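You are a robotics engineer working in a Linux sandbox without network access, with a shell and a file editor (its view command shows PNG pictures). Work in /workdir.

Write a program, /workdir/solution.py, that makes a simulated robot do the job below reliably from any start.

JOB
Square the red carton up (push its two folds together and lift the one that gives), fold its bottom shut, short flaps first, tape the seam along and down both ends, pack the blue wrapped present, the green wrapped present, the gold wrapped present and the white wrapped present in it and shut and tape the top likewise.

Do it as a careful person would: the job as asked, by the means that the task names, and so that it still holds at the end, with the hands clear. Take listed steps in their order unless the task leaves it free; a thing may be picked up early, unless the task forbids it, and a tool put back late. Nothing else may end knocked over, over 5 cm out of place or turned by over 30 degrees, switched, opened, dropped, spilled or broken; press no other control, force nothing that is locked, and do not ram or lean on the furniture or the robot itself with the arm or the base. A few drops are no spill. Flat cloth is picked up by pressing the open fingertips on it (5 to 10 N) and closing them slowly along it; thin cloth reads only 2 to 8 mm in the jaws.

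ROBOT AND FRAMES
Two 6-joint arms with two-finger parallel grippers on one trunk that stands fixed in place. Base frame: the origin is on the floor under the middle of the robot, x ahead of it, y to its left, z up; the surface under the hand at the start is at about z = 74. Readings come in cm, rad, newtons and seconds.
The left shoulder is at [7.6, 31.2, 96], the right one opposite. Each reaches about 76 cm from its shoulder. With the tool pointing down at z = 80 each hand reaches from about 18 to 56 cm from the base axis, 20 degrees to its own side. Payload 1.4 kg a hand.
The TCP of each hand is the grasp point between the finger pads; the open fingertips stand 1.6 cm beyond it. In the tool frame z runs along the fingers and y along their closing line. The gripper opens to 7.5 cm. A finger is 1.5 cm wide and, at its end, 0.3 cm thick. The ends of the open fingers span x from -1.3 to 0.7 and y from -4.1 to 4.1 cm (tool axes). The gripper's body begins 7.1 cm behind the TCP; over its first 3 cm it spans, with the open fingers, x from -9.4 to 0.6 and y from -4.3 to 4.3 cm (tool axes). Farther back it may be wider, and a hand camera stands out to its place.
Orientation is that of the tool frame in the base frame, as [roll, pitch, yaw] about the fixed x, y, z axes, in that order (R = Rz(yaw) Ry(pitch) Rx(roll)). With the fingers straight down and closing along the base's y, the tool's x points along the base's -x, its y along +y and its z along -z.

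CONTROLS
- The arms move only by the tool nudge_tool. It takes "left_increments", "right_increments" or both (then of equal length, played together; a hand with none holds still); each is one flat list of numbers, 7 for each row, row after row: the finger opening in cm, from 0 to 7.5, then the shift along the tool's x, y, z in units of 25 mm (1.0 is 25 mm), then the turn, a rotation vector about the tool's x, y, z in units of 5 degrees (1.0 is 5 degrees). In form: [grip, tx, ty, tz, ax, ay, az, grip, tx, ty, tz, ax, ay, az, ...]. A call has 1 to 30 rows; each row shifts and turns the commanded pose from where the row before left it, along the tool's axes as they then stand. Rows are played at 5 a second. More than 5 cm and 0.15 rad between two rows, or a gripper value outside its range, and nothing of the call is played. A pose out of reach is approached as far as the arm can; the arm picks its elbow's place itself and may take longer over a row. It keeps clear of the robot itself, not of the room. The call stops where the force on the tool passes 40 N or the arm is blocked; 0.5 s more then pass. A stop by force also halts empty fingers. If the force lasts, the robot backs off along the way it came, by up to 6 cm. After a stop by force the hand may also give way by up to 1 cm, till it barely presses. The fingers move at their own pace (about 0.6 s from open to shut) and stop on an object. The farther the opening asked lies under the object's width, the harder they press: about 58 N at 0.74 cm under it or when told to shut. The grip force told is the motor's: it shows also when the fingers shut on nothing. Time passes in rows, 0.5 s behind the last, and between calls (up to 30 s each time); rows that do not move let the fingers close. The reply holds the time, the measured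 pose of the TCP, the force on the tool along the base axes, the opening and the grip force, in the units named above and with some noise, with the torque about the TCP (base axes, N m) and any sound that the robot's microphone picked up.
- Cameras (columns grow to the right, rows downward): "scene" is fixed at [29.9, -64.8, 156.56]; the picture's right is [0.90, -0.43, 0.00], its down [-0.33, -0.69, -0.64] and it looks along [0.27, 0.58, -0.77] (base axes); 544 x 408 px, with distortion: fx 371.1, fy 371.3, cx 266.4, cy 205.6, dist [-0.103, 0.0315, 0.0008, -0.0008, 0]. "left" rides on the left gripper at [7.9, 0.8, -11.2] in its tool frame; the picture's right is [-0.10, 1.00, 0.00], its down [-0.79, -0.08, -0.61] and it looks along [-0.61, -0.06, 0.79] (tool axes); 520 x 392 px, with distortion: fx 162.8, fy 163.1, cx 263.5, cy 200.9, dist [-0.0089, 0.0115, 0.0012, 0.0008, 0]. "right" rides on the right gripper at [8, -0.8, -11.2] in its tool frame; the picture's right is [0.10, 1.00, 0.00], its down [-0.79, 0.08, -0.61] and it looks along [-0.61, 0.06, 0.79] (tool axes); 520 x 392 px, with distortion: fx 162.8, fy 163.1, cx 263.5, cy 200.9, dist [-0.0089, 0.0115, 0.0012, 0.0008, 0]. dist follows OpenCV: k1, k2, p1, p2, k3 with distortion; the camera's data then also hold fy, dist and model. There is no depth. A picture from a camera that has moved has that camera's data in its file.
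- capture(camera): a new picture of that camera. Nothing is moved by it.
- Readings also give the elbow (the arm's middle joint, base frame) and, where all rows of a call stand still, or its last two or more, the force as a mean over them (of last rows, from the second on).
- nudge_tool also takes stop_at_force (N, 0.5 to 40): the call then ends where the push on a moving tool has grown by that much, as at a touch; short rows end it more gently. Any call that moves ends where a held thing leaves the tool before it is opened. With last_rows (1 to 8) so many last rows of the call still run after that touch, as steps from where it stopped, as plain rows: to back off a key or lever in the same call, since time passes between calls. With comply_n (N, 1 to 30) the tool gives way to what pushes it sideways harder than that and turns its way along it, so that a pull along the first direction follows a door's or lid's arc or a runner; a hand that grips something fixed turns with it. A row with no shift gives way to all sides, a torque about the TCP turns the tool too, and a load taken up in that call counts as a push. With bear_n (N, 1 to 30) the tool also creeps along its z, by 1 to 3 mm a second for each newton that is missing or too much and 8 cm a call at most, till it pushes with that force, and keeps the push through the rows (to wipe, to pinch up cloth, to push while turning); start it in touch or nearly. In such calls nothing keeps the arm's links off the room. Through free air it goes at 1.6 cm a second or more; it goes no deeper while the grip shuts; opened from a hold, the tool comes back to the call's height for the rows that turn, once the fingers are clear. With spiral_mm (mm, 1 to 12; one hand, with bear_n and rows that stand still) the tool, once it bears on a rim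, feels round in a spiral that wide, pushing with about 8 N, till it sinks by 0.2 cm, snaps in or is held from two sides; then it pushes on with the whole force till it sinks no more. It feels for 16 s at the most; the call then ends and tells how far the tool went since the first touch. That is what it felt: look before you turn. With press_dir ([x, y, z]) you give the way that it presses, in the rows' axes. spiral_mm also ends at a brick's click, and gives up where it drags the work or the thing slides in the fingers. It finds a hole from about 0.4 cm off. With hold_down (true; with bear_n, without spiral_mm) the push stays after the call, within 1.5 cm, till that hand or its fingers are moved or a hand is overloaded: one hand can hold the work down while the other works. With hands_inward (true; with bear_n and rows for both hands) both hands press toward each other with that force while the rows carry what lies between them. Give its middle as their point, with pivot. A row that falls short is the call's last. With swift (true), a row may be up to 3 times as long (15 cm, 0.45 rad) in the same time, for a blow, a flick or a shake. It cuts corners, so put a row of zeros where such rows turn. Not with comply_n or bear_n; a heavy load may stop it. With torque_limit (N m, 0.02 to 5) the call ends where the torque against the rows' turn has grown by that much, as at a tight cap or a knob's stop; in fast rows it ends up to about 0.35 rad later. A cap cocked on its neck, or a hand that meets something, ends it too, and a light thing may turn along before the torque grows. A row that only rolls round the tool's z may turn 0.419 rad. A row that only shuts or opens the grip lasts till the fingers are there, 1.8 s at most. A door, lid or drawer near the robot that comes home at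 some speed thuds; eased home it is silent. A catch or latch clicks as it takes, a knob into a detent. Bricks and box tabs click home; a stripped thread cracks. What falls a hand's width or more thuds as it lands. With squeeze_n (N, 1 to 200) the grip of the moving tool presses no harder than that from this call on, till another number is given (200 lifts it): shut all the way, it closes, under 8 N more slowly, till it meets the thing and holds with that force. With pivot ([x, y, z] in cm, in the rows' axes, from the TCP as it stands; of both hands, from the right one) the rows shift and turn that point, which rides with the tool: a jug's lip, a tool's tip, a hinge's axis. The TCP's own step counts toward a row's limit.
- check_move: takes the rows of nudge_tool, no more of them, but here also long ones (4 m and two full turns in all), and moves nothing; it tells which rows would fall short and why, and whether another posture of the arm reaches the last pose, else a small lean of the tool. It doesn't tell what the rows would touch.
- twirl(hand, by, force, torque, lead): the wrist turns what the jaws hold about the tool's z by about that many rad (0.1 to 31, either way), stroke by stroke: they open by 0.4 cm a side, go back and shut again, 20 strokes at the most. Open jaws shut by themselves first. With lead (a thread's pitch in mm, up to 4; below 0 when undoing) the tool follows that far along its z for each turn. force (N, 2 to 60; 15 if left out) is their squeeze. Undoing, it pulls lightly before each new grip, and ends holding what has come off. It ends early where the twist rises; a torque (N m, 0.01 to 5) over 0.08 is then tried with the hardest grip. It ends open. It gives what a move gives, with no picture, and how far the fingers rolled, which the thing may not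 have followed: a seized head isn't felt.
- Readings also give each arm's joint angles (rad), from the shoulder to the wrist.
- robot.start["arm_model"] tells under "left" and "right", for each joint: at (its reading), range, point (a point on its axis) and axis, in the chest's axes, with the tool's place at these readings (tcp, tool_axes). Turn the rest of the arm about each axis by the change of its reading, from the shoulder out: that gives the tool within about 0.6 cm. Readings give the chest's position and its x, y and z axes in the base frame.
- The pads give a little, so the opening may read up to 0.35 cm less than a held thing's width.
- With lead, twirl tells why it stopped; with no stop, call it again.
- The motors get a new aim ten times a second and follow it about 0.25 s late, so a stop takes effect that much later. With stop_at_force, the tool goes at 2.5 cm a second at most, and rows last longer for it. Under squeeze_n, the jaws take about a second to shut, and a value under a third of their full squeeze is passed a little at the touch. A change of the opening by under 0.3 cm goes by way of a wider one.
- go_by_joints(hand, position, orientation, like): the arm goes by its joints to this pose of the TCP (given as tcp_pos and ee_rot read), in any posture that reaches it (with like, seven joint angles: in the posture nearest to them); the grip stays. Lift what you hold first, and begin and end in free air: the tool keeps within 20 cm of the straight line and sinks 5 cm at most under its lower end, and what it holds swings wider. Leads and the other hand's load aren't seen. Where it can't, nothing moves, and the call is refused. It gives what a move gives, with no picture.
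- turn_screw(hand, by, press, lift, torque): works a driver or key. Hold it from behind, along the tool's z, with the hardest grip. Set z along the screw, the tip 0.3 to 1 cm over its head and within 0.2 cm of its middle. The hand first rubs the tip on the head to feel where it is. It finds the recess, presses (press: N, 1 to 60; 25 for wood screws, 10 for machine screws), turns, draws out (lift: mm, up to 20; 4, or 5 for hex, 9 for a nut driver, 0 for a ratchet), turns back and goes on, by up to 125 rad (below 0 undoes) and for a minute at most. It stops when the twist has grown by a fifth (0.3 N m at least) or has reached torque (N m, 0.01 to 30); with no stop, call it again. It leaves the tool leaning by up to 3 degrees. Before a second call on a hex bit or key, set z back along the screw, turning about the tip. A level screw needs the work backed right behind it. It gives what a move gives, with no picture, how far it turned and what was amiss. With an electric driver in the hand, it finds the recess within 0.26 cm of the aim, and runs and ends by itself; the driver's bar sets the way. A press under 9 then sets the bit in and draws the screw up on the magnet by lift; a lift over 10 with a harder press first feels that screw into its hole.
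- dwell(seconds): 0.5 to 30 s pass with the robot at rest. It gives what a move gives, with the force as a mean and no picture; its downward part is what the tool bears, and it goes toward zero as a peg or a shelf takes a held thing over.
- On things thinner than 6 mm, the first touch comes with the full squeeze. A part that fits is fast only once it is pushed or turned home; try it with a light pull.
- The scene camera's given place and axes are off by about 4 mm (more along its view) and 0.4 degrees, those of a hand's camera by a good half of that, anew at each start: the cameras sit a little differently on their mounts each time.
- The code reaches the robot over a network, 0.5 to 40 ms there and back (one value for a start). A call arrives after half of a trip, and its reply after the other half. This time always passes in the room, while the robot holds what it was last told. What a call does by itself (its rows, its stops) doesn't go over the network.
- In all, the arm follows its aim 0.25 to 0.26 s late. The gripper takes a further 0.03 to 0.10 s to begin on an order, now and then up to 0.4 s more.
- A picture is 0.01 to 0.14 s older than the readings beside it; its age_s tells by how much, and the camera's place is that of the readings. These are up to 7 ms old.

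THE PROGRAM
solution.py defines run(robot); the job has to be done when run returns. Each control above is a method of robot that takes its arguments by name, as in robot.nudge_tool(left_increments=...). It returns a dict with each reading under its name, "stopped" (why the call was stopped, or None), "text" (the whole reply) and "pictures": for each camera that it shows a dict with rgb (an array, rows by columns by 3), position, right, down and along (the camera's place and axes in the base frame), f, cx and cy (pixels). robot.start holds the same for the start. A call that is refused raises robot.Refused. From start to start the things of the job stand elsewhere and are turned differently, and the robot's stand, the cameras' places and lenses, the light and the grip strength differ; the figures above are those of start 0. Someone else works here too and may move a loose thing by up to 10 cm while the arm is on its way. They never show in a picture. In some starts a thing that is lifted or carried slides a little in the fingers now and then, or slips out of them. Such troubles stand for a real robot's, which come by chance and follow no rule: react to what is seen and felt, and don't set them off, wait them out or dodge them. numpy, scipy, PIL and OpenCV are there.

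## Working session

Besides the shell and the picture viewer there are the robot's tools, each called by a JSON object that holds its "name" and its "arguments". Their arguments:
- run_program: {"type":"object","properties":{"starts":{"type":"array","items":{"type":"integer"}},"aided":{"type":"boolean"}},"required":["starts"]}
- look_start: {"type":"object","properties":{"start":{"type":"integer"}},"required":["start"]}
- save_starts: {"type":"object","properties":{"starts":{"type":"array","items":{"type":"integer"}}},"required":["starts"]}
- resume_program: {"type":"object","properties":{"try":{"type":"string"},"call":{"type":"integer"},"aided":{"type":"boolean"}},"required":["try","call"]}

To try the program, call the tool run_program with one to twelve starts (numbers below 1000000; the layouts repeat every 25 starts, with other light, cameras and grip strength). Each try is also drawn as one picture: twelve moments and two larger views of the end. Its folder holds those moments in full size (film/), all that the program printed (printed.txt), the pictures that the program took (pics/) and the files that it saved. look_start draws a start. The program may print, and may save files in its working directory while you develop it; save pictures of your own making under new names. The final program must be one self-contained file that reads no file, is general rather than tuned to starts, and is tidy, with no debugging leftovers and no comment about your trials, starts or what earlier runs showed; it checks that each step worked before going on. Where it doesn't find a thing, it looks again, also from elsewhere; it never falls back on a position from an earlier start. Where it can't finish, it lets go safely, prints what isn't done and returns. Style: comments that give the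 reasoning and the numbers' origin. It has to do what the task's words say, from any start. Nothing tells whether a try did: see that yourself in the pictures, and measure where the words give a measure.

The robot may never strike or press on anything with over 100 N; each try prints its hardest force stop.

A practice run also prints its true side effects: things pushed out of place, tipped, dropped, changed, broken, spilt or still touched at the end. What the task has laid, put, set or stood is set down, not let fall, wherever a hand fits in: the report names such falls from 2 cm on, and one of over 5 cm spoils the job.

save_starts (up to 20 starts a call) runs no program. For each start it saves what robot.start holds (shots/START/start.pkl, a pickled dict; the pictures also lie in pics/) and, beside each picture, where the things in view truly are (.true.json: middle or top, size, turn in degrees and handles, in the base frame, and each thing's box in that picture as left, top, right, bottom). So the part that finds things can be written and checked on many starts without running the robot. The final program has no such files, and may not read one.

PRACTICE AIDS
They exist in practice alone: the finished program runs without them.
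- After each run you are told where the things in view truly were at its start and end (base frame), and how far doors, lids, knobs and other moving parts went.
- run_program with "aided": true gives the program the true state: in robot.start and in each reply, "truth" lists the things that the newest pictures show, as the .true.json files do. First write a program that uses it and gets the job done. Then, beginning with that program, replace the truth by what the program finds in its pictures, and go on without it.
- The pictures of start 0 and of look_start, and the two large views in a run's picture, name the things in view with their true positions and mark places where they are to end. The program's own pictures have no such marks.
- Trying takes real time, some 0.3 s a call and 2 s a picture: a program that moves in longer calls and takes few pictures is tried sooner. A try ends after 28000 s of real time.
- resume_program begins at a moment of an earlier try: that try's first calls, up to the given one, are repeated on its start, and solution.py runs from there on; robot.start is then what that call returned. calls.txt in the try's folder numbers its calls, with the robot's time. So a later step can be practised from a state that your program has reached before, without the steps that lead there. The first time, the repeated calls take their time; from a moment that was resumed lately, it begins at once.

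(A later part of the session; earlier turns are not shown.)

```bash
cd /workdir && cat src/e_square.py; cat src/dev.py src/exp.py
```

```text
# ---------------------------------------------------------------- squaring up
FOLD = LONG + SHORT                       # from the middle of the flat carton to a fold
FLAT = np.array([FOLD + .2, WALLS[0] + FLAP])
SPRING = 42                               # the tube springs back by this much, once it was held bent for 10 s


def footprint_room(job, poses, half, ignore=()):
    """How far a rectangle on the table, at each of these poses, keeps from the things."""
    rim = np.vstack([grid(np.linspace(-1, 1, 13), (-1, 1), [0]), grid((-1, 1), np.linspace(-1, 1, 9), [0])]) * [*half, 0]
    turns, middles = rot(Z, poses[:, 2]), job.spot(poses.T, 2)[:, None]
    room = np.full(len(poses), 20.)
    for box in job.boxes(('carton', *ignore)):
        inside = abs((box.centre - middles) @ turns)[:, 0, :2] - half
        room = np.minimum(room, np.minimum(box.distance(middles + rim @ np.swapaxes(turns, 1, 2)).min(1), inside.max(1) + 20 * (inside.max(1) > 0)))
    return room


def at_fold(job, arm, pose, along, lean, angles):
    """A hand's fingertips at its fold, as the right fold rises about the crease 16 cm from it.

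    The fingers slope by 40 degrees: upright ones would load the wrist too much at the 13 N that start the creases.
    """
    e, t = az(pose[2]), az(pose[2] + 90)
    R = frame(arm.side * e * np.tan(np.radians(40)) - Z + t * col(lean), -t)
    middle = job.spot(pose, BOARD) + t * col(along)
    if arm is job.left:
        return [(middle - (FOLD + .25 + 1.2) * e, R)]
    return [(middle + (LONG - SHORT) * e + (2 * SHORT + .5 + 1.2 * (a == 0)) * (e * cos(a) + Z * sin(a)), R) for a in angles]


FOLD_HOLDS = grid((-3.5, -2, 0, 2, 3.5), (.15, .35))
FOLD_COST = .03 * abs(FOLD_HOLDS[:, 0] + 1) + .5 * FOLD_HOLDS[:, 1]


def squaring_score(job, poses):
    """How well the flat carton could be squared at each of these poses."""
    score = np.minimum(footprint_room(job, poses, FLAT) + .6, (poses[:, 0] - 9 - job.front) / 2)
    alive = score > 0
    for arm in (job.left, job.right):
        ways = at_fold(job, arm, poses[alive].T[..., None], *FOLD_HOLDS.T, (0, 60, 130))
        rating = job.rate(arm, [(x + Z * .6, R) for x, R in ways], .4, ('carton', 'arm'), .6)
        score[alive] = np.minimum(score[alive], (rating - FOLD_COST + FOLD_COST.min()).max(1))
    # The squared tube is then clamped from both sides, which suits the arms best straight ahead of them.
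    tube = job.spot(poses.T) - SHORT * az(poses[:, 2])
    return score - (np.maximum(abs(tube[:, :2] - [42, -10]) - [5, 6], 0) / 10).sum(1) - np.maximum(abs(wrap(poses[:, 2] + 92)) - 12, 0) / 25


def drag_way(job):
    """Poses by which the flat carton gets to a good place for squaring, clear of the things."""
    now = job.carton.numbers[:3]
    axes = [np.arange(-12, 13) * 1.5, np.arange(-16, 17) * 1.5, wrap(-90 - now[2]) // 12 * 6 + np.arange(-20, 21) * 6]
    poses, shape = now + grid(*axes), [len(axis) for axis in axes]
    room = np.minimum(footprint_room(job, poses, FLAT), poses[:, 0] - 6 - job.front)
    toll = (1 + 4 * np.maximum(2 - room, 0) ** 2).reshape(shape)
    cost = np.where((poses == now).all(1), 0, np.inf).reshape(shape)
    steps = generate_binary_structure(3, 3)
    for _ in range(60):
        for around, length in ((generate_binary_structure(3, 1), 1), (generate_binary_structure(3, 2), 1.4), (steps, 1.7)):
            cost = np.minimum(cost, minimum_filter(cost, footprint=around, mode='nearest') + length * toll)
    good = np.nonzero((room > 0) & (abs(wrap(poses[:, 2] + 90)) < 32))[0]
    merit = squaring_score(job, poses[good]) - .006 * cost.ravel()[good]
    way = [np.array(np.unravel_index(good[merit.argmax()], shape))]
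    while cost[tuple(way[0])] > 0:
        moves = grid(*[(-1, 0, 1)] * 3).astype(int)
        near = np.clip(way[0] + moves, 0, np.array(shape) - 1)
        way.insert(0, near[np.argmin(cost[tuple(near.T)] + np.where(moves.any(1), .99 * norm(moves), 1e9) * toll[tuple(way[0])])])
    return poses[np.ravel_multi_index(np.array(way).T, shape)]


def drag(job, way):
    """Drags the flat carton under two fingertips. Only steep ones grip it better than the table does."""
    spots = grid(np.linspace(-16, 16, 9), (-10, -5, 0, 5, 10))
    options = np.array([(*spot, heading, dip) for spot in spots for heading in (-30, 0, 30) for dip in (62, 70, 80)])

    def track(arm, u, v, heading, dip):
        points = [job.spot(pose, 1.1) + az(pose[2]) * col(u) + az(pose[2] + 90) * col(v) for pose in way]
        return [(x, aim(arm.bearing(x) + heading, dip)) for x in points]

    merits = []
    for arm in (job.left, job.right):
        poses = track(arm, *options.T)
        rating = job.rate(arm, [(x + Z, R) for x, R in poses[::3] + poses[-1:]], 0, ('carton', 'arm'), 1)
        merits.append((np.minimum(rating, .5) + options[:, 3] / 60 - abs(options[:, 2]) / 600).reshape(len(spots), -1))
    # The farther apart, the better they turn it; the left one has to stay left of the other, and the middle between.
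    ends = [np.array([x for x, _ in track(job.left, *spots.T, 0, 90)])[k] for k in (0, -1)]
    apart = np.minimum(*[norm(x[:, None] - x) * ((x[:, None] - x)[..., 1] > 8) for x in ends])
    pairs = np.minimum(merits[0].max(1)[:, None], merits[1].max(1)) + np.minimum(apart, 28) / 25 - norm(spots[:, None] + spots) / 60
    for best in np.argsort(-pairs.ravel()):
        tracks = {arm: track(arm, *options.reshape(len(spots), -1, 4)[k, merit[k].argmax()])
                  for arm, merit, k in zip((job.left, job.right), merits, np.unravel_index(best, pairs.shape))}
        if job.apart(*tracks.values(), 0) > 4:
            break
    job.take_up({arm: (poses[0][0] + 4 * Z, poses[0][1], 0) for arm, poses in tracks.items()})
    job.move({arm: [Aim(*poses[0], force=-Z), Aim(force=-3.5 * Z)] for arm, poses in tracks.items()}, 1)
    # The soft arms would trail by over 1 cm, so they lead with the table's friction.
    job.move({arm: [Aim(x, R, force=1.5 * (x - before) / max(norm(x - before), .7) - 3.5 * Z)
                    for (before, _), (x, R) in zip(poses, poses[1:])] for arm, poses in tracks.items()}, .8)
    job.move({arm: [Aim(arm.point()), Aim(arm.point() + 12 * Z, aim(arm.bearing(arm.p), 52))] for arm in tracks}, 2)
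    job.expect(job.carton.changed(way[-1]))
    job.look(job.left, job.right, shift=4, rack=0)


def lay_out(job):
    """Drags the flat carton to where both hands get at its folds, unless it lies well."""
    for _ in range(8):
        now = squaring_score(job, job.carton.numbers[None, :3])[0]
        if now > .6:
            return
        way = drag_way(job)
        if squaring_score(job, way[-1:])[0] < now + .25:
            return
        drag(job, way[:9])


def racked(carton):
    """The lying tube as it may be after a mishap: from flat to bent past square, with its lower wall in place."""
    return [carton.changed(carton.numbers[:3] + SHORT * (cos(rack) - cos(carton.rack)) * az(carton.yaw), rack) for rack in (2, 30, 60, 90, 115)]


def raise_fold(job):
    """Pushes the folds together and lifts the right one, till the tube stands square."""
    left, right = job.left, job.right
    holds, gaps = {}, {left: 0, right: .75}          # the right fold nests in the slot between the fingertips
    for _ in job.until_still():
        lay_out(job)
        for arm in gaps:
            holds[arm] = job.choose(arm, FOLD_HOLDS, lambda *hold: [(x + .6 * Z, R) for x, R in at_fold(
                job, arm, job.carton.numbers, *hold, (0, 60, 130))], .4, ('carton', 'arm'), FOLD_COST, .6)
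        job.take_up({arm: (x + 8 * Z, R, gaps[arm]) for arm in gaps for x, R in at_fold(job, arm, job.carton.numbers, *holds[arm], [0])})
        job.look(left, right, shift=.5, rack=0)
    e, job.guesses = az(job.carton.yaw), racked(job.carton)
    starts = {arm: at_fold(job, arm, job.carton.numbers, *holds[arm], [0])[0] for arm in gaps}
    job.move({arm: [Aim(x + 1.5 * Z, R)] for arm, (x, R) in starts.items()}, 1.5)
    job.move({arm: [Aim(x, force=-2 * Z)] for arm, (x, R) in starts.items()}, .6)
    job.move({arm: [Aim(arm.point() + 1.2 * arm.side * e, force=arm.side * e - Z)] for arm in gaps}, .2)

    def push(force, x, step=1.):
        if not job.move({left: [Aim(force=force * e - 3 * Z)], right: [Aim(x, force=-force * e)]}, step):
            raise Trouble('the folds do not give')

    job.move({left: [Aim(force=7 * e - 3 * Z)], right: [Aim(force=-7 * e - Z)]}, .5)
    fold = right.point()
    hinge = fold - (2 * SHORT + .4) * e
    for force in range(7, 23, 3):
        push(force, fold + 2.5 * Z, .5)
        if (fold - right.point()) @ e > 2.2:
            raise Trouble('the fingers slipped off the fold')
        if (right.point() - fold)[2] > 1.9:
            break

    def arc(angle, out=0.):
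        return hinge + (2 * SHORT + out) * (e * cos(angle) + Z * sin(angle))

    for angle, force in ((20, 9), (30, 6), (45, 4), (60, 3), (70, 3)):
        push(force, arc(angle, .3))
        if norm(right.point() - hinge) < 2 * SHORT - 2.5:
            raise Trouble('the fingers slipped off the fold')
    # The jaws now straddle the rising corner and press it down, which pins the tube while the left hand leaves.
    inward = right.R[:, 2]
    right.move(arc(75) + inward, grip=3, force=3 * inward, step=.4)
    right.move(arc(88) + inward, force=-2 * e - 5 * Z, step=1)
    # The left fingertips lie in the fold's notch, and would lift the tube unless they back out level.
    left.move(left.point() - 1.8 * e + .4 * Z, step=.6)
    job.move({left: [Aim(left.aimed() - 2 * e + 6 * Z), Aim(left.aimed() - 8 * e + 16 * Z)]}, 2)
    job.expect(job.carton.changed([*(hinge - LONG * e)[:2], job.carton.yaw], 90))


def corner(job, angle, depth):
    """Fingertips astride the lying tube's upper right corner, with its right wall at this angle to the table."""
    carton, e = job.carton, az(job.carton.yaw)
    hinge = carton.centre + (LONG - SHORT * cos(carton.rack)) * e - SHORT * sin(carton.rack) * Z
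    R = frame(-e * np.tan(np.radians(40)) - Z + .15 * az(carton.yaw + 90), -az(carton.yaw + 90))
    return hinge + 2 * SHORT * (e * cos(angle) + Z * sin(angle)) + depth * R[:, 2], R


def bend(job, last):
    """Bends the tube to this angle, holds it so, and lets go."""
    arm = job.right
    for _ in range(3):
        carton, e = job.carton, az(job.carton.yaw)
        sense = np.sign(last - carton.rack)
        # A push along the wall pins the tube to the table; should it slide all the same, the picture tells.
        job.move({arm: [Aim(*corner(job, angle, 1), force=2.5 * sense * (Z * cos(angle) - e * sin(angle)) - 7 * (e * cos(angle) + Z * sin(angle)))
                        for angle in np.linspace(carton.rack, last, 5)[1:]]}, 1)
        job.expect(carton.changed(carton.numbers[:3] + SHORT * (cos(last) - cos(carton.rack)) * e, last))
        job.guesses = racked(job.carton)
        job.look(job.left, rack=6)
        if sense * (last - job.carton.rack) < 4:
            break
    job.wait(10)
    carton = job.carton
    rest = carton.rack - sense * SPRING
    job.move({arm: [corner(job, angle, depth) for angle, depth in (
        (mix(carton.rack, rest, .35), .5), (mix(carton.rack, rest, .7), .5), (rest, .5), (rest - 8 * sense, -1), (rest - 12 * sense, -4), (rest - 12 * sense, -9))]}, 1)
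    job.expect(carton.changed(carton.numbers[:3] + SHORT * (cos(rest) - cos(carton.rack)) * e, rest))


def square(job):
    """Opens the flat carton to a tube, and bends that past square so that it springs back to square."""
    arm = job.right
    if job.carton.rack < 20:
        raise_fold(job)
    elif abs(job.carton.rack - 90) < 6:
        return
    else:
        for _ in job.until_still():
            job.travel(arm, *corner(job, job.carton.rack, -6), 3)
            job.look(arm, shift=.7)
        arm.move(*corner(job, job.carton.rack, -1), step=1)
        arm.move(*corner(job, job.carton.rack, 1), force=-4 * Z, step=.5)
    bend(job, 90 + SPRING if job.carton.rack <= 90 else 90 - SPRING + 8)
    job.overlook()
    job.guesses = racked(job.carton)
    job.look(job.left, arm, rack=15)
    if abs(job.carton.rack - 90) > 9:
        raise Trouble('the carton did not stay square')


# ---------------------------------------------------------------- turning and swivelling

def turn_over(job, axis, stance, goal, raised=0):
    """Clamps the carton between the open fingertips of both hands and turns it about one of its own axes to this stance."""
    hands, gap, force = (job.left, job.right), 6, 8
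    angle = rotvec(stance @ job.carton.stance.T) @ axis
    half = (LONG if axis is X else SHORT) + BOARD

    def stage(t):
        """The carton on its way. It is lifted by just 2 cm, so that it could not fall far."""
        u = np.clip((t - .12) / .76, 0, 1)
        now = job.carton.numbers[:3]
        return job.carton.changed(mix(now, goal, u), stance=rot(axis, angle * u) @ job.carton.stance), u, min(2, 17 * t, 17 - 17 * t)

    def clamp(arm, t, bearing, first, last, face, back=0):
        carton, u, lift = stage(t)
        leftwards = rot(Z, carton.yaw) @ axis
        leftwards = leftwards * np.sign(leftwards[1])
        # The fingers lean off the clamp's axis in a direction that turns with the carton.
        swing = bearing + angle * u * (rot(Z, carton.yaw) @ axis @ leftwards)
        lean, slope = rot(leftwards, swing) @ np.cross(leftwards, Z), mix(first, last, u)
        z = -arm.side * leftwards * col(cos(slope)) + lean * col(sin(slope))
        middle = carton.centre + lift * Z + rot(rot(Z, carton.yaw) @ axis, angle * (u - 1)) @ Z * raised
        return middle + arm.side * leftwards * (half + .3 + back), frame(z, lean * col(face)), -arm.side * leftwards

    job.wanted = None
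    ways, options = {}, grid(range(-90, 200, 10), range(6, 37, 6), range(6, 37, 6), (1, -1))
    for _ in job.until_still():
        for arm in hands:
            ways[arm] = job.choose(arm, options, lambda *way: [clamp(arm, t, *way, back) for t, back in (
                (0, 3), (0, 0), (.12, 0), (.3, 0), (.5, 0), (.7, 0), (.88, 0), (1, 0), (1, 4))], gap, ('carton', 'arm'), (options[:, 1:3] > 30).sum(1) / 5, 1.5)
        job.take_up({arm: (*clamp(arm, 0, *ways[arm], 4)[:2], gap) for arm in hands})
        job.look(*hands, shift=.7)

    def go(stages, step):
        aims = {arm: [] for arm in hands}
        for arm in hands:
            for t, back, push in stages:
                x, R, inward = clamp(arm, t, *ways[arm], back)
                aims[arm].append(Aim(x - .3 * Z * (t == 1), R, gap, push * inward))
        if not job.move(aims, step):
            raise Trouble('the hands were stopped while turning the carton')

    job.guesses = [job.carton, stage(1)[0]]
    go([(0, 2, 0)], 1.5)
    go([(0, 0, 0), (0, 0, 2), (0, 0, force)], .5)
    go([(t, 0, force) for t in np.linspace(.12, .88, 11)], 1.3)
    go([(1, 0, force), (1, 0, 0), (1, 1.5, 0), (1, 4, 0)], .7)
    job.expect(stage(1)[0])
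    job.look(*hands)
    if not np.allclose(job.carton.stance, stance):
        raise Trouble('the carton did not turn')
    job.wanted = goal


def swivel(job, goal, *senses):
    """Pinches a standing long flap and slides the carton to the goal, in the given sense or the one that suits the arm."""
    arm = job.right

    def turn(sense):
        # Half a turn brings the carton back to the same place. A little the wrong way is better than nearly that.
        return sense * (((goal[2] - job.carton.yaw) * sense + 20) % 180 - 20)

    def pinch(t, along, lean, face, side, sense, above=0):
        start = job.carton.numbers[:3]
        yaw = start[2] + t * turn(sense)
        z = -Z * col(cos(lean)) - az(yaw) * col(sin(lean))
        point = job.spot(mix(start, goal, t), job.carton.rim[2] - job.table + FLAP - 2.2 + above)
        return point + az(yaw) * col(along) + (SHORT + BOARD / 2) * az(yaw + 90 * side), frame(z, np.cross(az(yaw + 90 * face), z))

    options = grid((-6, -3, 0, 3, 6), range(-60, 61, 10), (1, -1), (1, -1), senses or (1, -1))
    job.wanted = None
    job.overlook(job.left)
    for _ in job.until_still():
        hold = job.choose(arm, options, lambda *hold: [pinch(t, *hold, above) for t, above in (
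            (0, 6), (0, 0), (.25, 0), (.5, 0), (.75, 0), (1, 0), (1, 6))], 5, ('carton',), abs(options) @ [.02, .002, 0, 0, 0] + abs(turn(options[:, 4])) / 900)
        job.travel(arm, *pinch(0, *hold, 6), 5)
        job.look(job.left, arm, shift=.7)
    arm.move(*pinch(0, *hold, 3))
    arm.move(*pinch(0, *hold), step=1)
    arm.move(grip=0)
    job.guesses = [job.carton]
    job.move({arm: [pinch(t, *hold) for t in np.linspace(.1, 1, 10)]}, 1.5)
    arm.move(grip=4)
    arm.move(*pinch(1, *hold, 7), step=1.5)
    job.expect(job.carton.changed(goal))
    job.look(job.left, arm)
    job.wanted = goal


# ---- development only
import pickle, os, copy, glob, time
np.set_printoptions(precision=2, suppress=True, linewidth=170)
LOG=open('log.txt','w') if __name__!='offline' else None
def log(*a): print(*a,file=LOG,flush=True)
def f1(v,d=1): return ','.join('%.*f'%(d,x) for x in v)
QUIET=[True]
def freeze(b):
    return copy.deepcopy(dict(job={k:v for k,v in b.__dict__.items() if k not in('robot','state','left','right')},arms={a.name:{k:v for k,v in a.__dict__.items() if k!='bot'} for a in (b.left,b.right)}))
def plain(x):
    if isinstance(x,(Box,Carton,Errors)): return {'__c':type(x).__name__,**x.__dict__}
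    if isinstance(x,dict): return {k:plain(v) for k,v in x.items()}
    if isinstance(x,list): return [plain(v) for v in x]
    return x
def fancy(x):
    if isinstance(x,dict) and '__c' in x: o=object.__new__(globals()[x['__c']]); o.__dict__.update({k:v for k,v in x.items() if k!='__c'}); return o
    if isinstance(x,dict): return {k:fancy(v) for k,v in x.items()}
    if isinstance(x,list): return [fancy(v) for v in x]
    return x
def thaw(b,d):
    for a in d['arms'].values(): a.setdefault('taken',None); a.setdefault('lost',False)
    d=fancy(d); b.__dict__.update(d['job'])
    for n in PRESENTS: b.sizes.setdefault(n,np.array(PRESENTS[n][0],float))
    for a in (b.left,b.right): a.__dict__.update(d['arms'][a.name])
class Tap:
    def __init__(s,r): s.r=r; s.start=r.start; s.Refused=r.Refused; s.n=0; s.rec=[]; s.bot=None; s.last=r.start; s.marks={}; s.T={}
    def __getattr__(s,k):
        def call(**kw):
            before=plain(freeze(s.bot)) if k=='capture' else None
            r=getattr(s.r,k)(**kw); s.n+=1; s.last={**s.last,**r}; b=s.bot
            s.rec.append({**{k:v for k,v in s.last.items() if k!='pictures'},'what':k,'kw':kw if k=='capture' else None,'n':s.n,'job':before})
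            extra=[l[:110] for l in r['text'].split('\n') if l and not l.startswith(('time_s','left_','right_','chest','taken','stops so')) and 'allow a turn' not in l]
            if extra: log('   !!',s.n,extra)
            if k=='nudge_tool' and not QUIET[0]:
                b.state=r
                log(s.n,' | '.join('%s %s e %s F %s g%.1f'%(a.name[0],f1(a.point()),f1(a.point()-a.aimed()),f1(a.pushing(),0),a.gap()) for a in (b.left,b.right) if a.name+'_increments' in kw),state(b))
            return r
        return call
    def dump(s): pickle.dump(s.rec,open('rec.pkl','wb')); pickle.dump(s.marks,open('marks.pkl','wb'))
def parts(b): return {t['name'][4:].replace('carton ',''):t for t in b.robot.last.get('truth',[]) if 'red carton' in t['name']}
def true_centre(b):
    T=parts(b)
    for p,q in (('carton','back wall'),('left wall','right wall'),('left wall','back wall')):
        if p in T and q in T and (q!='back wall' or p=='carton'): return (np.array(T[p]['centre'])+T[q]['centre'])/2
def state(b):
    T=parts(b); c=T.get('carton'); C=true_centre(b)
    if not T: return ''
    return 'T %s/%s r%s %s'%(f1(C) if C is not None else '-','%.0f'%c['yaw'] if c else '-','%.0f'%T['left wall']['now'] if 'left wall' in T else '-',' '.join('%s%.0f'%(''.join(w[0] for w in k.split()[:2]),t['now']) for k,t in sorted(T.items()) if 'flap' in k and abs(t['now'])>2.5))
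def note(b,*a): log(b.robot.n,*a,state(b))
def truth(b,name): return [t for t in b.robot.last.get('truth',[]) if t['name']==name]
def shot(b,c): return b.robot.capture(camera=c)['pictures'][c]
def _wrap():
    m,ch,nt=Job.match,Bot.choose,Job.note
    def match(s,views,guesses,doubt):
        t=time.process_time(); r=m(s,views,guesses,doubt); c=r[1]
        log(s.robot.n,'see %s/%.0f r%.0f f%s q%.2f'%(f1(c.centre),c.yaw,c.rack,f1(c.upper,0),r[0]),*['%s %s'%(v.arm.name[0],f1(e)) for v,e in zip(views,r[2][0].reshape(-1,6)) if v.arm],state(s),'%.0fs'%(time.process_time()-t) if time.process_time()-t>2 else ''); return r
    def choose(s,arm,options,poses,gap,ignore=(),cost=0,room=2.):
        sc=s.rate(arm,poses(*options.T),gap,ignore,room); k=np.argmax(sc-cost); log('   pick',sys._getframe(1+(os.getcwd()=='/tmp/dry')).f_code.co_name,arm.name,'%.2f'%sc[k],options[k]); return ch(s,arm,options,poses,gap,ignore,cost,room)
    Job.match,Bot.choose=match,choose
import sys
_wrap()
def run(robot):
    tap=Tap(robot); b=Job(tap); tap.bot=b; first=0
    if os.getcwd()=='/tmp/dry': robot.setup(b)
    elif RESUME:
        first=RESUME[1]; tap.n,d,_=pickle.load(open(glob.glob('/workdir/runs/%s*/marks.pkl'%RESUME[0])[0],'rb'))[first]; thaw(b,d)
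    names=[n for n,_ in PLAN]; first=getattr(robot,'first',first) if os.getcwd()=='/tmp/dry' else first
    try:
        for name,step in PLAN[names.index(first) if first else 0:]:
            tap.marks[name]=(tap.n,plain(freeze(b)),{k:v for k,v in b.state.items() if k!='pictures'}); log('==',name,tap.n,'t%.0f'%b.state['time_s']); step(b)
            if name==LAST: break
        else: name=None
        name=(names+['end'])[names.index(name)+1] if name else 'end'
        tap.marks[name]=(tap.n,plain(freeze(b)),{k:v for k,v in b.state.items() if k!='pictures'}); log('==',name,tap.n,'t%.0f'%b.state['time_s'])
    except (Trouble,robot.Refused) as e:
        log('TROUBLE',e); shot(b,'scene')
        if os.getcwd()=='/tmp/dry': raise
    finally: b.robot.dump()
def gun_truth(b): return ' '.join('T %s/%.0f t%s'%(f1(t['handles'][0]),t['yaw'],t['tilt']) for t in truth(b,'blue tape gun'))
def present_truth(b,n): return ' '.join('T %s/%.0f t%s'%(f1(t['centre']),t['yaw'],t['tilt']) for t in truth(b,'wrapped present') if t['size'][0]==PRESENTS[n][0][0])
def roller_truth(b):
    T=truth(b,'blue tape gun'); C=true_centre(b)
    if not T or C is None: return ''
    F=rot(Z,b.carton.yaw); return 'T h%.1f c%.1f C %s'%(((T[0]['handles'][0]-C)@F)[1],((T[0]['centre']-C)@F)[1],f1((C-b.carton.centre)@F))
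RESUME=None; LAST=None
NAMES='survey clear square turn1 swivel shut lock long tape turn2a turn2 turn3 face blue green half1 half2 gold white swivel2 shut2 lock2 long2 tape2 back clearhands'.split()
PLAN=list(zip(NAMES,[lambda b,a=a:attempt(b,*a) for _,A in STEPS for a in A]))
def where(e):
    import traceback
    return [f.name+str(f.lineno) for f in traceback.extract_tb(e.__traceback__)[1:]]
```

```bash
cd /workdir && cat src/f_shut.py
```

```text
# ---------------------------------------------------------------- folding the flaps
RIGHT, FAR, LEFT, NEAR = range(4)
SET = .59                                 # the share of a bend that a crease keeps, after it was held for 25 s
MOMENTS = 36, 27                          # N cm that bend a long and a short crease


class Flap:
    """An upper flap of the standing carton. Its angle counts from upright, inwards."""

    def __init__(self, carton, which):
        self.out = az(carton.yaw + 90 * which - 90)
        self.hinge = carton.centre + WALLS[which % 2] * Z + self.out * ((SHORT, LONG)[which % 2] + BOARD / 2)

    def along(self, angle):
        return Z * col(cos(angle)) - self.out * col(sin(angle))

    def at(self, angle, radius, off=0):
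        return self.hinge + self.along(angle) * col(radius) + self.along(angle - 90) * col(off)

    def polar(self, x, off):
        inward, up = (self.hinge - x) @ self.out, (x - self.hinge)[2]
        radius = np.hypot(inward, up)
        return np.degrees(np.arctan2(inward, up) + off / radius), radius


def set_flap(job, which, angle):
    upper = job.carton.upper.copy()
    upper[which] = angle
    job.expect(job.carton.changed(upper=upper))


class Push:
    """One hand's way of folding a flap with its fingertips."""

    def __init__(self, job, arm, which, last):
        self.job, self.arm, self.which, self.last = job, arm, which, last
        self.first = job.carton.upper[which]
        self.moment = MOMENTS[which % 2]
        # Two fingertips side by side keep the near wall from turning, which would shear the carton.
        self.gap = OPEN if which == NEAR else 0
        options = grid([0] if which == NEAR else range(40, 91, 10), range(15, 51, 5), range(30, 76, 5))
        wish = {RIGHT: (70, 20, 35), FAR: (80, 30, 60), LEFT: (70, 20, 35), NEAR: (0, 20, 55)}[which]
        job.things['carton'] = [board for k, board in enumerate(job.carton.boards()) if k not in self.touched()]
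        self.way = job.choose(arm, options, lambda *way: [self.ready(way)] + [
            self.touch(t, way=way) for t in np.linspace(0, 1 if which % 2 else .7, 5)],
            self.gap, ('arm',), abs(options - wish) @ [.004, .01, .005], 1.5)
        job.expect(job.carton)

    def touched(self):
        return [4 + self.which]

    def angle(self, t):
        return self.first + (self.last - self.first) * t

    def touch(self, t, off=.5, way=None):
        heading, low, steep = self.way if way is None else way
        carton, angle = self.job.carton, self.angle(t)
        x = Flap(carton, self.which).at(angle, mix(6.6, 5.4, (angle - 45) / 45), off)
        if self.which == FAR:
            # Fingers that reach over from the side meet this flap's edge first, 3 cm short of their tips.
            x = x + 1.5 * az(carton.yaw + 90) + Flap(carton, FAR).along(angle - 90) * mix(1.2, 0, angle / 50)
        return x, aim(carton.yaw - self.arm.side * heading, mix(low, steep, t))

    def ready(self, way=None):
        x, R = self.touch(0, 2.5, way)
        return x + Z * (4 if self.which == FAR else 0), R

    def aim(self, t):
        flap, angle = Flap(self.job.carton, self.which), self.angle(t)
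        x, R = self.touch(t)
        # A push towards the hinge as well presses the carton onto the table.
        force = flap.along(angle + 90) * self.moment / flap.polar(x, 0)[1] - 1.5 * flap.along(angle) * cos(min(angle, 90))
        return Aim(x, R, force=force * mix(.3, 1, (angle - self.first) / 15))

    def behind(self, t):
        """By how much the flap lags. Also learns how stiff its crease is."""
        flap, angle = Flap(self.job.carton, self.which), self.angle(t)
        got, radius = flap.polar(self.arm.point(), (self.touch(t)[0] - flap.hinge) @ flap.along(angle - 90))
        log('      %s th %.0f got %.0f r %.1f M %.0f/%.0f' % (self.arm.name[0], angle, got, radius, self.moment, self.arm.pushing() @ flap.along(got + 90) * radius))
        if radius < 3:
            raise Trouble('the fingers slid down the flap')
        if angle > self.first + 12:
            self.moment = np.clip(self.arm.pushing() @ flap.along(got + 90) * radius + .3 * (angle - got),
                                  .85 * MOMENTS[self.which % 2], 60)
        return angle - got

    def withdraw(self):
        set_flap(self.job, self.which, SET * self.last)
        return [self.touch(.8, .8), self.touch(.6, 1.5), self.touch(.45, 2)]


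class Brace(Push):
    """The left hand's fingertips on the wall under its flap, where they take the other hand's push."""

    def __init__(self, job, push):
        self.push = push
        super().__init__(job, job.left, LEFT, 0)

    def touched(self):
        return [LEFT]

    def touch(self, t, off=.5, way=None):
        return Flap(self.job.carton, LEFT).at(0, -1.3, off), super().touch(0, off, way)[1]

    def aim(self, t):
        return Aim(*self.touch(t), force=-self.push.aim(t).force * [1, 1, 0])

    def withdraw(self):
        return [self.touch(0, off) for off in (.8, 1.5, 2.5)]


def push_flaps(job, flaps, last):
    """Folds two opposite flaps, or the right one, to this angle and lets go. Each hand holds the carton against the other."""
    for _ in job.until_still():
        pushes = [Push(job, arm, which, last) for arm, which in zip((job.right, job.left), flaps)]
        hands = pushes if len(flaps) == 2 else [*pushes, Brace(job, *pushes)]
        job.take_up({hand.arm: (*hand.ready(), hand.gap) for hand in hands})
        job.look(job.left, job.right, shift=.7)
    job.move({hand.arm: [hand.ready(), hand.touch(0, 2)] for hand in hands}, 1.5)
    before = 0
    for t in np.r_[0, np.linspace(.14, 1, int(last / 22) + 1)]:
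        for _ in range(3):
            job.move({hand.arm: [hand.aim((before + t) / 2), hand.aim(t)] for hand in hands}, .7)
            before = t
            lags = [push.behind(t) for push in pushes]
            note(job)
            if (max(lags) if t == 1 else np.mean(lags)) < 6:
                break
        if np.mean(lags) > 10:
            raise Trouble('a flap does not fold')
    job.wait(25)
    job.move({hand.arm: hand.withdraw() for hand in hands}, 1)


def lock_short_flaps(job, bias):
    """Folds the left flap while the right hand's fingertips hold one short flap each. Tells whether it went.

    The short flaps spring back by 15 degrees from shut, and a long flap would jam against their edges.
    """
    left, right, last = job.left, job.right, 66

    def press(heading, dip, above):
        return job.carton.at(bias, -.8, above), aim(job.carton.yaw + heading, dip)

    def pinch(dip, angle, back=0):
        # On the flap's near end and in its plane: a pinch bends it without pushing the carton away.
        R = rot(az(job.carton.yaw), angle) @ aim(job.carton.yaw, dip)
        return Flap(job.carton, LEFT).at(angle, 5.9) + (2.1 - LONG) * az(job.carton.yaw) - back * R[..., 2], R

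    options, dips = grid((76, 82, 88), range(50, 71, 4)), grid(range(12, 37, 3))
    for _ in job.until_still():
        # Too steep a hand would come down on the right flap's edge.
        first, job.things['carton'] = job.carton.upper[LEFT], [job.carton.boards()[4 + RIGHT]]
        dip = job.choose(left, dips, lambda dip: [pinch(dip, first, 6), pinch(dip, last - 12), pinch(dip, last), pinch(dip, SET * last, 6)],
                         1, ('arm',), dips[:, 0] / 200)[0]
        job.things['carton'] = job.carton.boards()
        way = job.choose(right, options, lambda *way: [press(*way, 4), press(*way, 7)], OPEN, ('arm',), abs(options - [85, 54]) @ [.01, .01])
        job.take_up({left: (*pinch(dip, first, 6), 4), right: (*press(*way, 5), OPEN)})
        job.look(left, right, shift=.7)
    first, miss, along = job.carton.upper[LEFT], O, az(job.carton.yaw)
    job.move({right: [press(*way, 4)], left: [pinch(dip, first, 4)]}, 1)
    # The arms come to rest some millimetres off their aim, and here 6 mm are all there is to spare.
    for above, force in ((3.2, 0), (2.6, 0), (-.7, 3)):
        miss = miss + .7 * (right.point() - press(*way, 0)[0]) @ along * along
        right.move(press(*way, above)[0] - miss, force=-force * Z, step=.6)
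    note(job, 'pressed', f1(right.point() - press(*way, -.7)[0]))
    left.move(*pinch(dip, first), step=1)
    left.move(grip=0)
    for angles in ((10, 20), (30,), (42, 54, last)):
        job.move({left: [Aim(*pinch(dip, angle), force=-2 * Z) for angle in angles]}, 1)
        note(job, 'pinch', angles[-1], f1(left.point() - left.aimed()), f1(rotvec(left.pose()[1] @ left.R.T)))
        # A jammed flap levers the carton up, and the hand with it.
        jammed = (left.point() - left.aimed())[2] > 1.2
        if jammed:
            break
    if jammed:
        left.move(*pinch(dip, 0), step=1)
    else:
        job.wait(10)
        left.move(*pinch(dip, SET * last), step=1)
        for which, angle in ((LEFT, SET * last), (FAR, 85), (NEAR, 85)):
            set_flap(job, which, angle)
    left.move(grip=3)
    left.shift(-6 * left.R[:, 2], step=1.5)
    right.move(right.aimed() - 3 * right.R[:, 2], step=1)
    right.move(*press(*way, 8))
    return not jammed


def fold_short_flaps(job):
    push_flaps(job, (FAR, NEAR), 127)


def fold_left_flap(job):
    if not any(lock_short_flaps(job, bias) for bias in (0, 0, .6, -.6, 1.1, -1.1)):
        raise Trouble('the left flap jams on the short ones')


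def fold_long_flaps(job):
    """They spring back, and are left standing like a roof."""
    # Where the empty carton has slid away from the right hand, only the left flap is folded, and the right one has to catch up.
    if job.carton.upper[RIGHT] < 28 and job.carton.upper[LEFT] > 46:
        push_flaps(job, (RIGHT,), 66)
    push_flaps(job, (RIGHT, LEFT), 92)
    job.look(job.left, job.right, shift=.7)
    if min(job.carton.upper[[LEFT, RIGHT]]) < 38:
        raise Trouble('the long flaps sprang open')
```

```bash
cd /workdir && cat src/h_pack.py
```

```text
# ---------------------------------------------------------------- the presents
SQUEEZE = 20                              # N: holds a present, and does not crush it
ENOUGH = .15                              # the least rating at which a present is taken
MOVING_DIPS, PACKING_DIPS = range(40, 89, 4), range(48, 57, 4)
# A finger is 2.5 cm thick above the present. Leaning the hand takes that away from the wall, and leaves room for a second present.
LEAN = 15
SIDES = dict(blue=-1, green=1, gold=1, white=-1)      # left (1) or right, in the half that is then the far one
ZONE = np.hypot(LONG, SHORT) + 3          # the carton is swivelled within this radius


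def hand_front(dip):
    """How far the hand's shadow reaches ahead of the TCP. With the camera it is 21 cm long, the carton 22."""
    return np.maximum(9.4 * sin(dip) - 4.5 * cos(dip), 3.5)


def on_present(job, name, pose, turn, dip, above=0):
    """A hand across a present's width, 1 cm under its top. turn is 0 or 180, for the end from which it comes."""
    size, heading = job.sizes[name], pose[2] + turn
    R = aim(heading, dip)
    # The present ends just within the hand's shadow.
    return job.spot(pose, size[2] - 1 + above) + az(heading) * col(size[0] / 2 + .6 - hand_front(dip)) + R @ TIP, R


def holds(job, arm, name, pose, options):
    """Rates ways (turn, dip) of taking a present at a pose. One that stands on end has to be laid down first."""
    score = job.rate(arm, [on_present(job, name, pose, *options, above) for above in (0, 3, 7)], 6.4, (name, 'arm'), .6)
    return score - 5 * (job.sizes[name][2] > 6)


def best_hold(job, arm, name, dips):
    options = grid((0, 180), dips)
    score = holds(job, arm, name, job.places[name], options.T) - abs(options[:, 1] - 56) / 100
    return score.max(), options[score.argmax()]


def movable(job, name):
    """How well the better hand could take a present, up to what is enough."""
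    return min(max(best_hold(job, arm, name, MOVING_DIPS)[0] for arm in (job.left, job.right)), ENOUGH)


def packable(job, name):
    return min(best_hold(job, job.right, name, PACKING_DIPS)[0], ENOUGH)


def neighbours(job, name):
    return [other for other in PRESENTS if other != name and other in job.places]


def earlier(job, name):
    return [other for other in itertools.takewhile(name.__ne__, PRESENTS) if other in job.places]


def take_present(job, arm, name, dips):
    """Lifts a present, and returns the hand's dip."""
    def hold(dips):
        score, way = best_hold(job, arm, name, dips)
        log('   pick hold', name, arm.name, '%.2f' % score, way)
        if score < -.4:
            raise Trouble('the %s present cannot be reached' % name)
        return way

    for _ in job.until_still(name):
        way = hold(dips)
        job.travel(arm, *on_present(job, name, job.places[name], *way, 7), OPEN)
        job.spy(name, arm)
    pose, size, way = job.places[name], job.sizes[name], hold(way[1:])
    job.travel(arm, *on_present(job, name, pose, *way, 6), OPEN)
    x = on_present(job, name, pose, *way)[0]
    arm.move(x + 3.5 * Z, step=1)
    # The jaws have 1 cm to spare on each side, so the way down makes up for the arm's lag.
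    arm.move(x - .7 * (arm.point() - arm.aimed()) * [1, 1, 0], step=1)
    job.grasp(arm, name, size[1], squeeze_n=SQUEEZE)
    balls = job.spot(pose, 2) + grid(np.linspace(-1, 1, 4) * (size[0] / 2 - 1.5), (-1, 1), [0]) @ rot(Z, pose[2]).T
    arm.carry(np.c_[(balls - x) @ arm.R + TIP, [2] * 8])
    if not arm.shift(5 * Z, step=1.5):
        raise Trouble('the %s present was not lifted' % name)
    return way[1]


def packing_pose(job, aside=0):
    """The carton lies along the right arm for packing: at the place of work, or this much further round to the right."""
    base = np.array([BASE_X, -BASE_Y, job.table])
    x = base + rot(Z, -aside) @ (job.spot(job.work) - base)
    return np.r_[x[:2], job.right.bearing(x) - 8]


def standing_at(job, pose):
    return [Carton([*pose, 90] + [0] * 8, STANDING, job.table).bounds()]


def off_zone(job, name, poses):
    """How far a present at each of these poses keeps from the place where the carton is worked on."""
    local = ((job.spot(job.work) - job.spot(poses.T))[:, None] @ rot(Z, poses[:, 2]))[:, 0, :2]
    return norm(np.maximum(abs(local) - job.sizes[name][:2] / 2, 0)) - ZONE


def in_turn(job, name, rating):
    """A rating as it will be at this present's turn: beside the carton, and with those before it packed."""
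    return job.supposing(rating, carton=standing_at(job, packing_pose(job)), **{other: [] for other in earlier(job, name)})


def astray(job, name):
    """Whether a present lies in the carton's way, or would be out of reach behind it."""
    return off_zone(job, name, job.places[name][None])[0] < -1.2 or in_turn(job, name, lambda: max(
        best_hold(job, job.left, name, MOVING_DIPS)[0], packable(job, name))) < ENOUGH


def free_place(job, arm, name, dip):
    """A place out of the carton's way where this hand can set a present down, at best one from where it can be packed."""
    poses = grid(np.arange(job.front + 4, 62, 1.5), np.arange(-6, job.side - 2, 1.5), range(-90, 91, 15))
    half = job.sizes[name][:2] / 2
    inside = np.minimum(poses[:, 0] - job.front - half @ abs(az(poses[:, 2])).T[:2], job.side - poses[:, 1] - half @ abs(az(poses[:, 2])).T[1::-1])
    room = np.min([footprint_room(job, poses, half, (name,)) - 1.5, off_zone(job, name, poses), inside], 0)
    poses, room = poses[room > -1], room[room > -1]
    if not len(poses):
        raise Trouble('there is no room for the %s present' % name)
    score = np.min([holds(job, arm, name, poses.T, (0, dip)), .4 + room / 3, np.full(len(poses), .6)], 0)

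    def rated(hand, most):
        return np.clip(holds(job, hand, name, poses.T, (0, 52)), -.3, most)

    # Second best is a place from where it can be moved again, or packed once its neighbours are.
    alone = {other: [] for other in neighbours(job, name)}
    later = in_turn(job, name, lambda: rated(job.right, .6) + np.maximum(rated(job.left, .3), rated(job.right, .3))
                    + job.supposing(lambda: rated(job.right, .2), **alone))
    score = score + np.where(score > 0, later, -1) - norm(poses[:, :2] - job.places[name][:2]) / 150
    waiting = [other for other in neighbours(job, name) if job.carton.rack < 45 and astray(job, other)]

    def ease():
        return (sum(3 * max(movable(job, other), -.3) for other in waiting) + sum(in_turn(job, other, lambda: (
            3 * max(movable(job, other), -.3) + max(packable(job, other), -.3) / 2)) for other in earlier(job, name)))

    # The best places are tried in turn for how much they would hinder the hands at presents that are taken before.
    unhindered, tried = job.supposing(ease, **{name: []}), np.zeros(len(poses), bool)
    for _ in range(40):
        best = score.argmax()
        if not tried[best]:
            alike = ~tried & (norm(poses[:, :2] - poses[best, :2]) < 1.6) & (abs(poses[:, 2] - poses[best, 2]) < 20)
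            score[alike] -= unhindered - job.supposing(ease, **{name: job.cover(name, poses[best])})
            tried |= alike
    best = np.argmax(score - 9 * ~tried)
    log('   pick place', name, '%.2f' % score[best], '%.2f' % later[best], poses[best], tried.sum())
    return poses[best]


def pull_in(job, name):
    """Hooks a fingertip over a present's far edge and draws it closer. That turns it along the arm, or lays it down."""
    way = 7

    def edge(arm, end, heading):
        """A point on the far side, near one end (1 or -1), or the middle of the far end (0); and the normal there."""
        pose, size = job.places[name], job.sizes[name]
        ahead = az(arm.bearing(job.spot(pose)) + heading)
        out = az(pose[2] + 90 * abs(end))
        out = out * col(np.sign((out * ahead).sum(-1)))
        point = job.spot(pose, size[2] - 1) + out * col(np.where(end, size[1], size[0]) / 2) + az(pose[2]) * col(end * (size[0] / 2 - 1.7))
        return point, out, ahead

    def hook(arm, end, heading, dip, above=0, pulled=0):
        point, _, ahead = edge(arm, end, heading)
        return point + above * Z + ahead * col(.8 + 1 / np.tan(np.radians(dip)) - pulled), aim(azimuth(ahead), dip)

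    def merit(arm):
        pose, (end, heading, dip) = job.places[name], options.T
        _, out, ahead = edge(arm, end, heading)
        drawn = np.c_[(job.spot(pose) - max(way / 2, .7 * job.sizes[name][2]) * ahead)[:, :2], np.full(len(options), pose[2])]
        rating = job.rate(arm, [hook(arm, *options.T, *where) for where in ((4, 0), (0, 0), (0, way))], 0, (name, 'arm'), .6)
        room = np.min([footprint_room(job, drawn, job.sizes[name][:2] / 2, (name,)), job.carton.bounds().distance(job.spot(drawn.T, 2)) - 5,
                       3 * (drawn[:, 0] - job.front - 3), 3 * (job.side - drawn[:, 1] - 3)], 0)
        # An edge that faces the pull is best, and the end that is nearer already comes round soonest.
        nearer = -end * (az(pose[2]) @ az(arm.bearing(job.spot(pose))))
        return np.minimum(rating, .5) + np.minimum(room, 0) / 8 + .7 * (out * ahead).sum(-1) + .4 * nearer + dip / 100 - abs(heading) / 200

    options = grid((-1, 0, 1), range(-30, 31, 10), range(34, 67, 4))
    for _ in job.until_still(name):
        arm = max(job.left, job.right, key=lambda arm: merit(arm).max())
        option = options[merit(arm).argmax()]
        log('   pick hook', arm.name, '%.2f' % merit(arm).max(), option)
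        if merit(arm).max() < 0:
            raise Trouble('the %s present cannot be reached' % name)
        job.park(job.other(arm))
        job.travel(arm, *hook(arm, *option, 6, 2), 0)
        job.spy(name, arm)
    job.travel(arm, *hook(arm, *option, 4))
    arm.move(*hook(arm, *option), step=1)
    job.tumbled.add(name)
    arm.move(*hook(arm, *option, 0, way), force=-Z, step=.8)
    arm.shift(6 * Z, step=1.5)
    job.spy(name, arm)
    note(job, 'pulled', f1(job.places[name]), present_truth(job, name))


def slide_carton_aside(job, name):
    """Slides the open carton away from a present that lies against it. Tells whether that would help."""
    def free(carton):
        return job.supposing(lambda: movable(job, name), carton=carton, **{other: [] for other in neighbours(job, name)}) >= ENOUGH

    poses = np.array([packing_pose(job, aside) for aside in (0, 5, 10, 15)])
    for pose, room in zip(poses, footprint_room(job, poses, np.array([LONG, SHORT]), (name,))):
        if room > 1 and not free(job.things['carton']) and free(standing_at(job, pose)):
            swivel(job, pose)
            return True
    return False


def better_hand(job, name):
    """The hand to move a present with, and its dip."""
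    arm = max(job.left, job.right, key=lambda arm: best_hold(job, arm, name, MOVING_DIPS)[0] + .25 * arm.side)
    return arm, best_hold(job, arm, name, MOVING_DIPS)[1][1]


def obstacle(job, name, rating=movable):
    """A present that keeps the hands from this one, and that can be set down where it does not."""
    loose = [other for other in neighbours(job, name) if movable(job, other) >= ENOUGH]
    for other in sorted(loose, key=lambda other: norm(job.places[other][:2] - job.places[name][:2])):
        def free(boxes):
            return job.supposing(lambda: rating(job, name), **{**{one: [] for one in loose}, other: boxes}) >= ENOUGH

        arm, dip = better_hand(job, other)
        if free([]) and not free(job.things[other]) and free(job.cover(other, free_place(job, arm, other, dip))):
            return other


def lay_open(job, name):
    """Sees to it that a hand can take a present: moves what is in the way, or else draws the present closer."""
    for _ in range(6):
        if movable(job, name) >= ENOUGH:
            return
        other = obstacle(job, name)
        if other:
            move_present(job, other)
        elif job.carton.rack < 45 or not slide_carton_aside(job, name):
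            pull_in(job, name)


def move_present(job, name):
    arm = better_hand(job, name)[0]
    job.park(job.other(arm))
    dip = take_present(job, arm, name, MOVING_DIPS)
    held = arm.held
    arm.carry()
    pose = free_place(job, arm, name, dip)
    arm.carry(held)
    job.set_down(arm, pose, *on_present(job, name, pose, 0, dip))


def clear_table(job):
    # The presents that can be taken go first, which may free the others.
    for last in (False, False, True):
        for name in sorted(PRESENTS, key=lambda name: -job.places[name][1]):
            if astray(job, name) and (last or movable(job, name) >= ENOUGH):
                lay_open(job, name)
                if astray(job, name):
                    move_present(job, name)


def in_carton(job, side, dip, back, across, above):
    """The hand in the far half of the carton, towards its left (side 1) or right wall."""
    R = rot(az(job.carton.yaw), side * LEAN) @ aim(job.carton.yaw, dip)
    return job.carton.at(LONG - hand_front(dip) - back, side * across, above) + R @ TIP, R


def seen_inside(job, name):
    """Looks at a present's place in the carton, where all else is red."""
    side = SIDES[name]
    job.travel(job.right, *in_carton(job, side, 56, 2, 2.5, FLAP + 6))
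    size, view = job.sizes[name], job.view(job.right)
    along, across = grid(np.arange(LONG - size[0], LONG - 1, .5), np.arange(2, 6.5, .5)).T
    pixels = view.project(job.carton.at(along, side * across, job.table + size[2] - job.carton.rim[2]))
    seen = view.read(view.open, pixels)
    log('   inside', name, (seen & (view.read(view.red, pixels) < .7)).sum(), seen.sum(), len(seen))
    return (seen & (view.read(view.red, pixels) < .7)).sum() > .3 * seen.sum()


def pack(job, name):
    """Sets a present down in the far half of the carton. The hand may brush the walls: the light carton then centres itself."""
    arm, side = job.right, SIDES[name]
    if name not in job.places:
        return
    for again in range(4):
        if packable(job, name) < ENOUGH:
            (pull_in if again == 2 else lay_open)(job, name)
        if packable(job, name) < ENOUGH:
            move_present(job, again and obstacle(job, name, packable) or name)
    job.park(job.left)
    dip = take_present(job, arm, name, PACKING_DIPS)
    job.begun.add(name)
    size = job.sizes[name]
    floor = (size[2] - 1) * cos(LEAN) + size[1] / 2 * sin(LEAN) + 2 * BOARD + job.table - job.carton.rim[2]

    def over(back, across, above):
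        return in_carton(job, side, dip, back, across, above)

    # First the present passes the far flap's edge, then the camera the near one's.
    way = [(1.2, 2.2, FLAP + 6.5), (1.2, 2.2, FLAP + 5), (1.2, 2.2, FLAP + 1.3), (-.3, 2.6, FLAP + .3),
           (-.3, 3.2, 4), (-.1, 3.9, 0), (-.1, 3.9, floor + 2), (-.1, 3.9, floor)]

    def lower(stack):
        miss = O
        for k in range(1, len(way)):
            x, R = over(*way[k])
            arm.move(x - miss, R, step=1)
            note(job, 'down', f1((arm.point() - x) @ rot(Z, job.carton.yaw)), f1(arm.pushing()))
            if (arm.point() - x)[2] > 1.5:
                # It may lie on another present, as long as its top is 1 cm under the rim.
                if stack and arm.point()[2] < over(0, 0, -2.3)[0][2]:
                    return arm.move(arm.point())
                job.move({arm: [over(*point) for point in way[k - 1::-1]]}, 1.5)
                return False
            if k < 3:
                miss = miss + .6 * (arm.point() - x) * [1, 1, 0]
        return True

    for stack in (False, True, True):
        for _ in job.until_still():
            job.travel(arm, *over(*way[0]))
            job.look(arm, shift=.7)
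        if lower(stack):
            break
    else:
        raise Trouble('the %s present does not go in' % name)
    job.release(arm, size[1] + 1)
    job.dropped = name, arm.point()
    job.move({arm: [over(.3, 3.2, max(floor + 3, arm.aimed()[2] - job.carton.rim[2])), over(.3, 2.5, 0), over(.3, 2.5, FLAP), over(.3, 2.5, FLAP + 6)]}, 1.5)
    note(job, 'packed', present_truth(job, name))
    track_down(job)
    if name in job.places:
        raise Trouble('the %s present is not in the carton' % name)


def track_down(job):
    """Finds what has left a hand. A present that did so over the open carton, and is nowhere else, lies in it."""
    name, x = job.dropped
    over = name in job.begun and job.carton.bounds().distance(np.r_[x[:2], job.carton.rim[2]]) < 2
    if not (over and seen_inside(job, name)):
        job.tumbled.add(name)
        for arm, about in ((job.left, job.places[name]), (job.right, x))[::-1 if name == 'gun' else 1]:
            job.park(job.other(arm))
            if job.search(name, arm, about):
                job.dropped = None
                return
        if not over:
            raise Trouble('the %s is not to be found' % called(name))
    del job.places[name]
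    job.dropped = None
```

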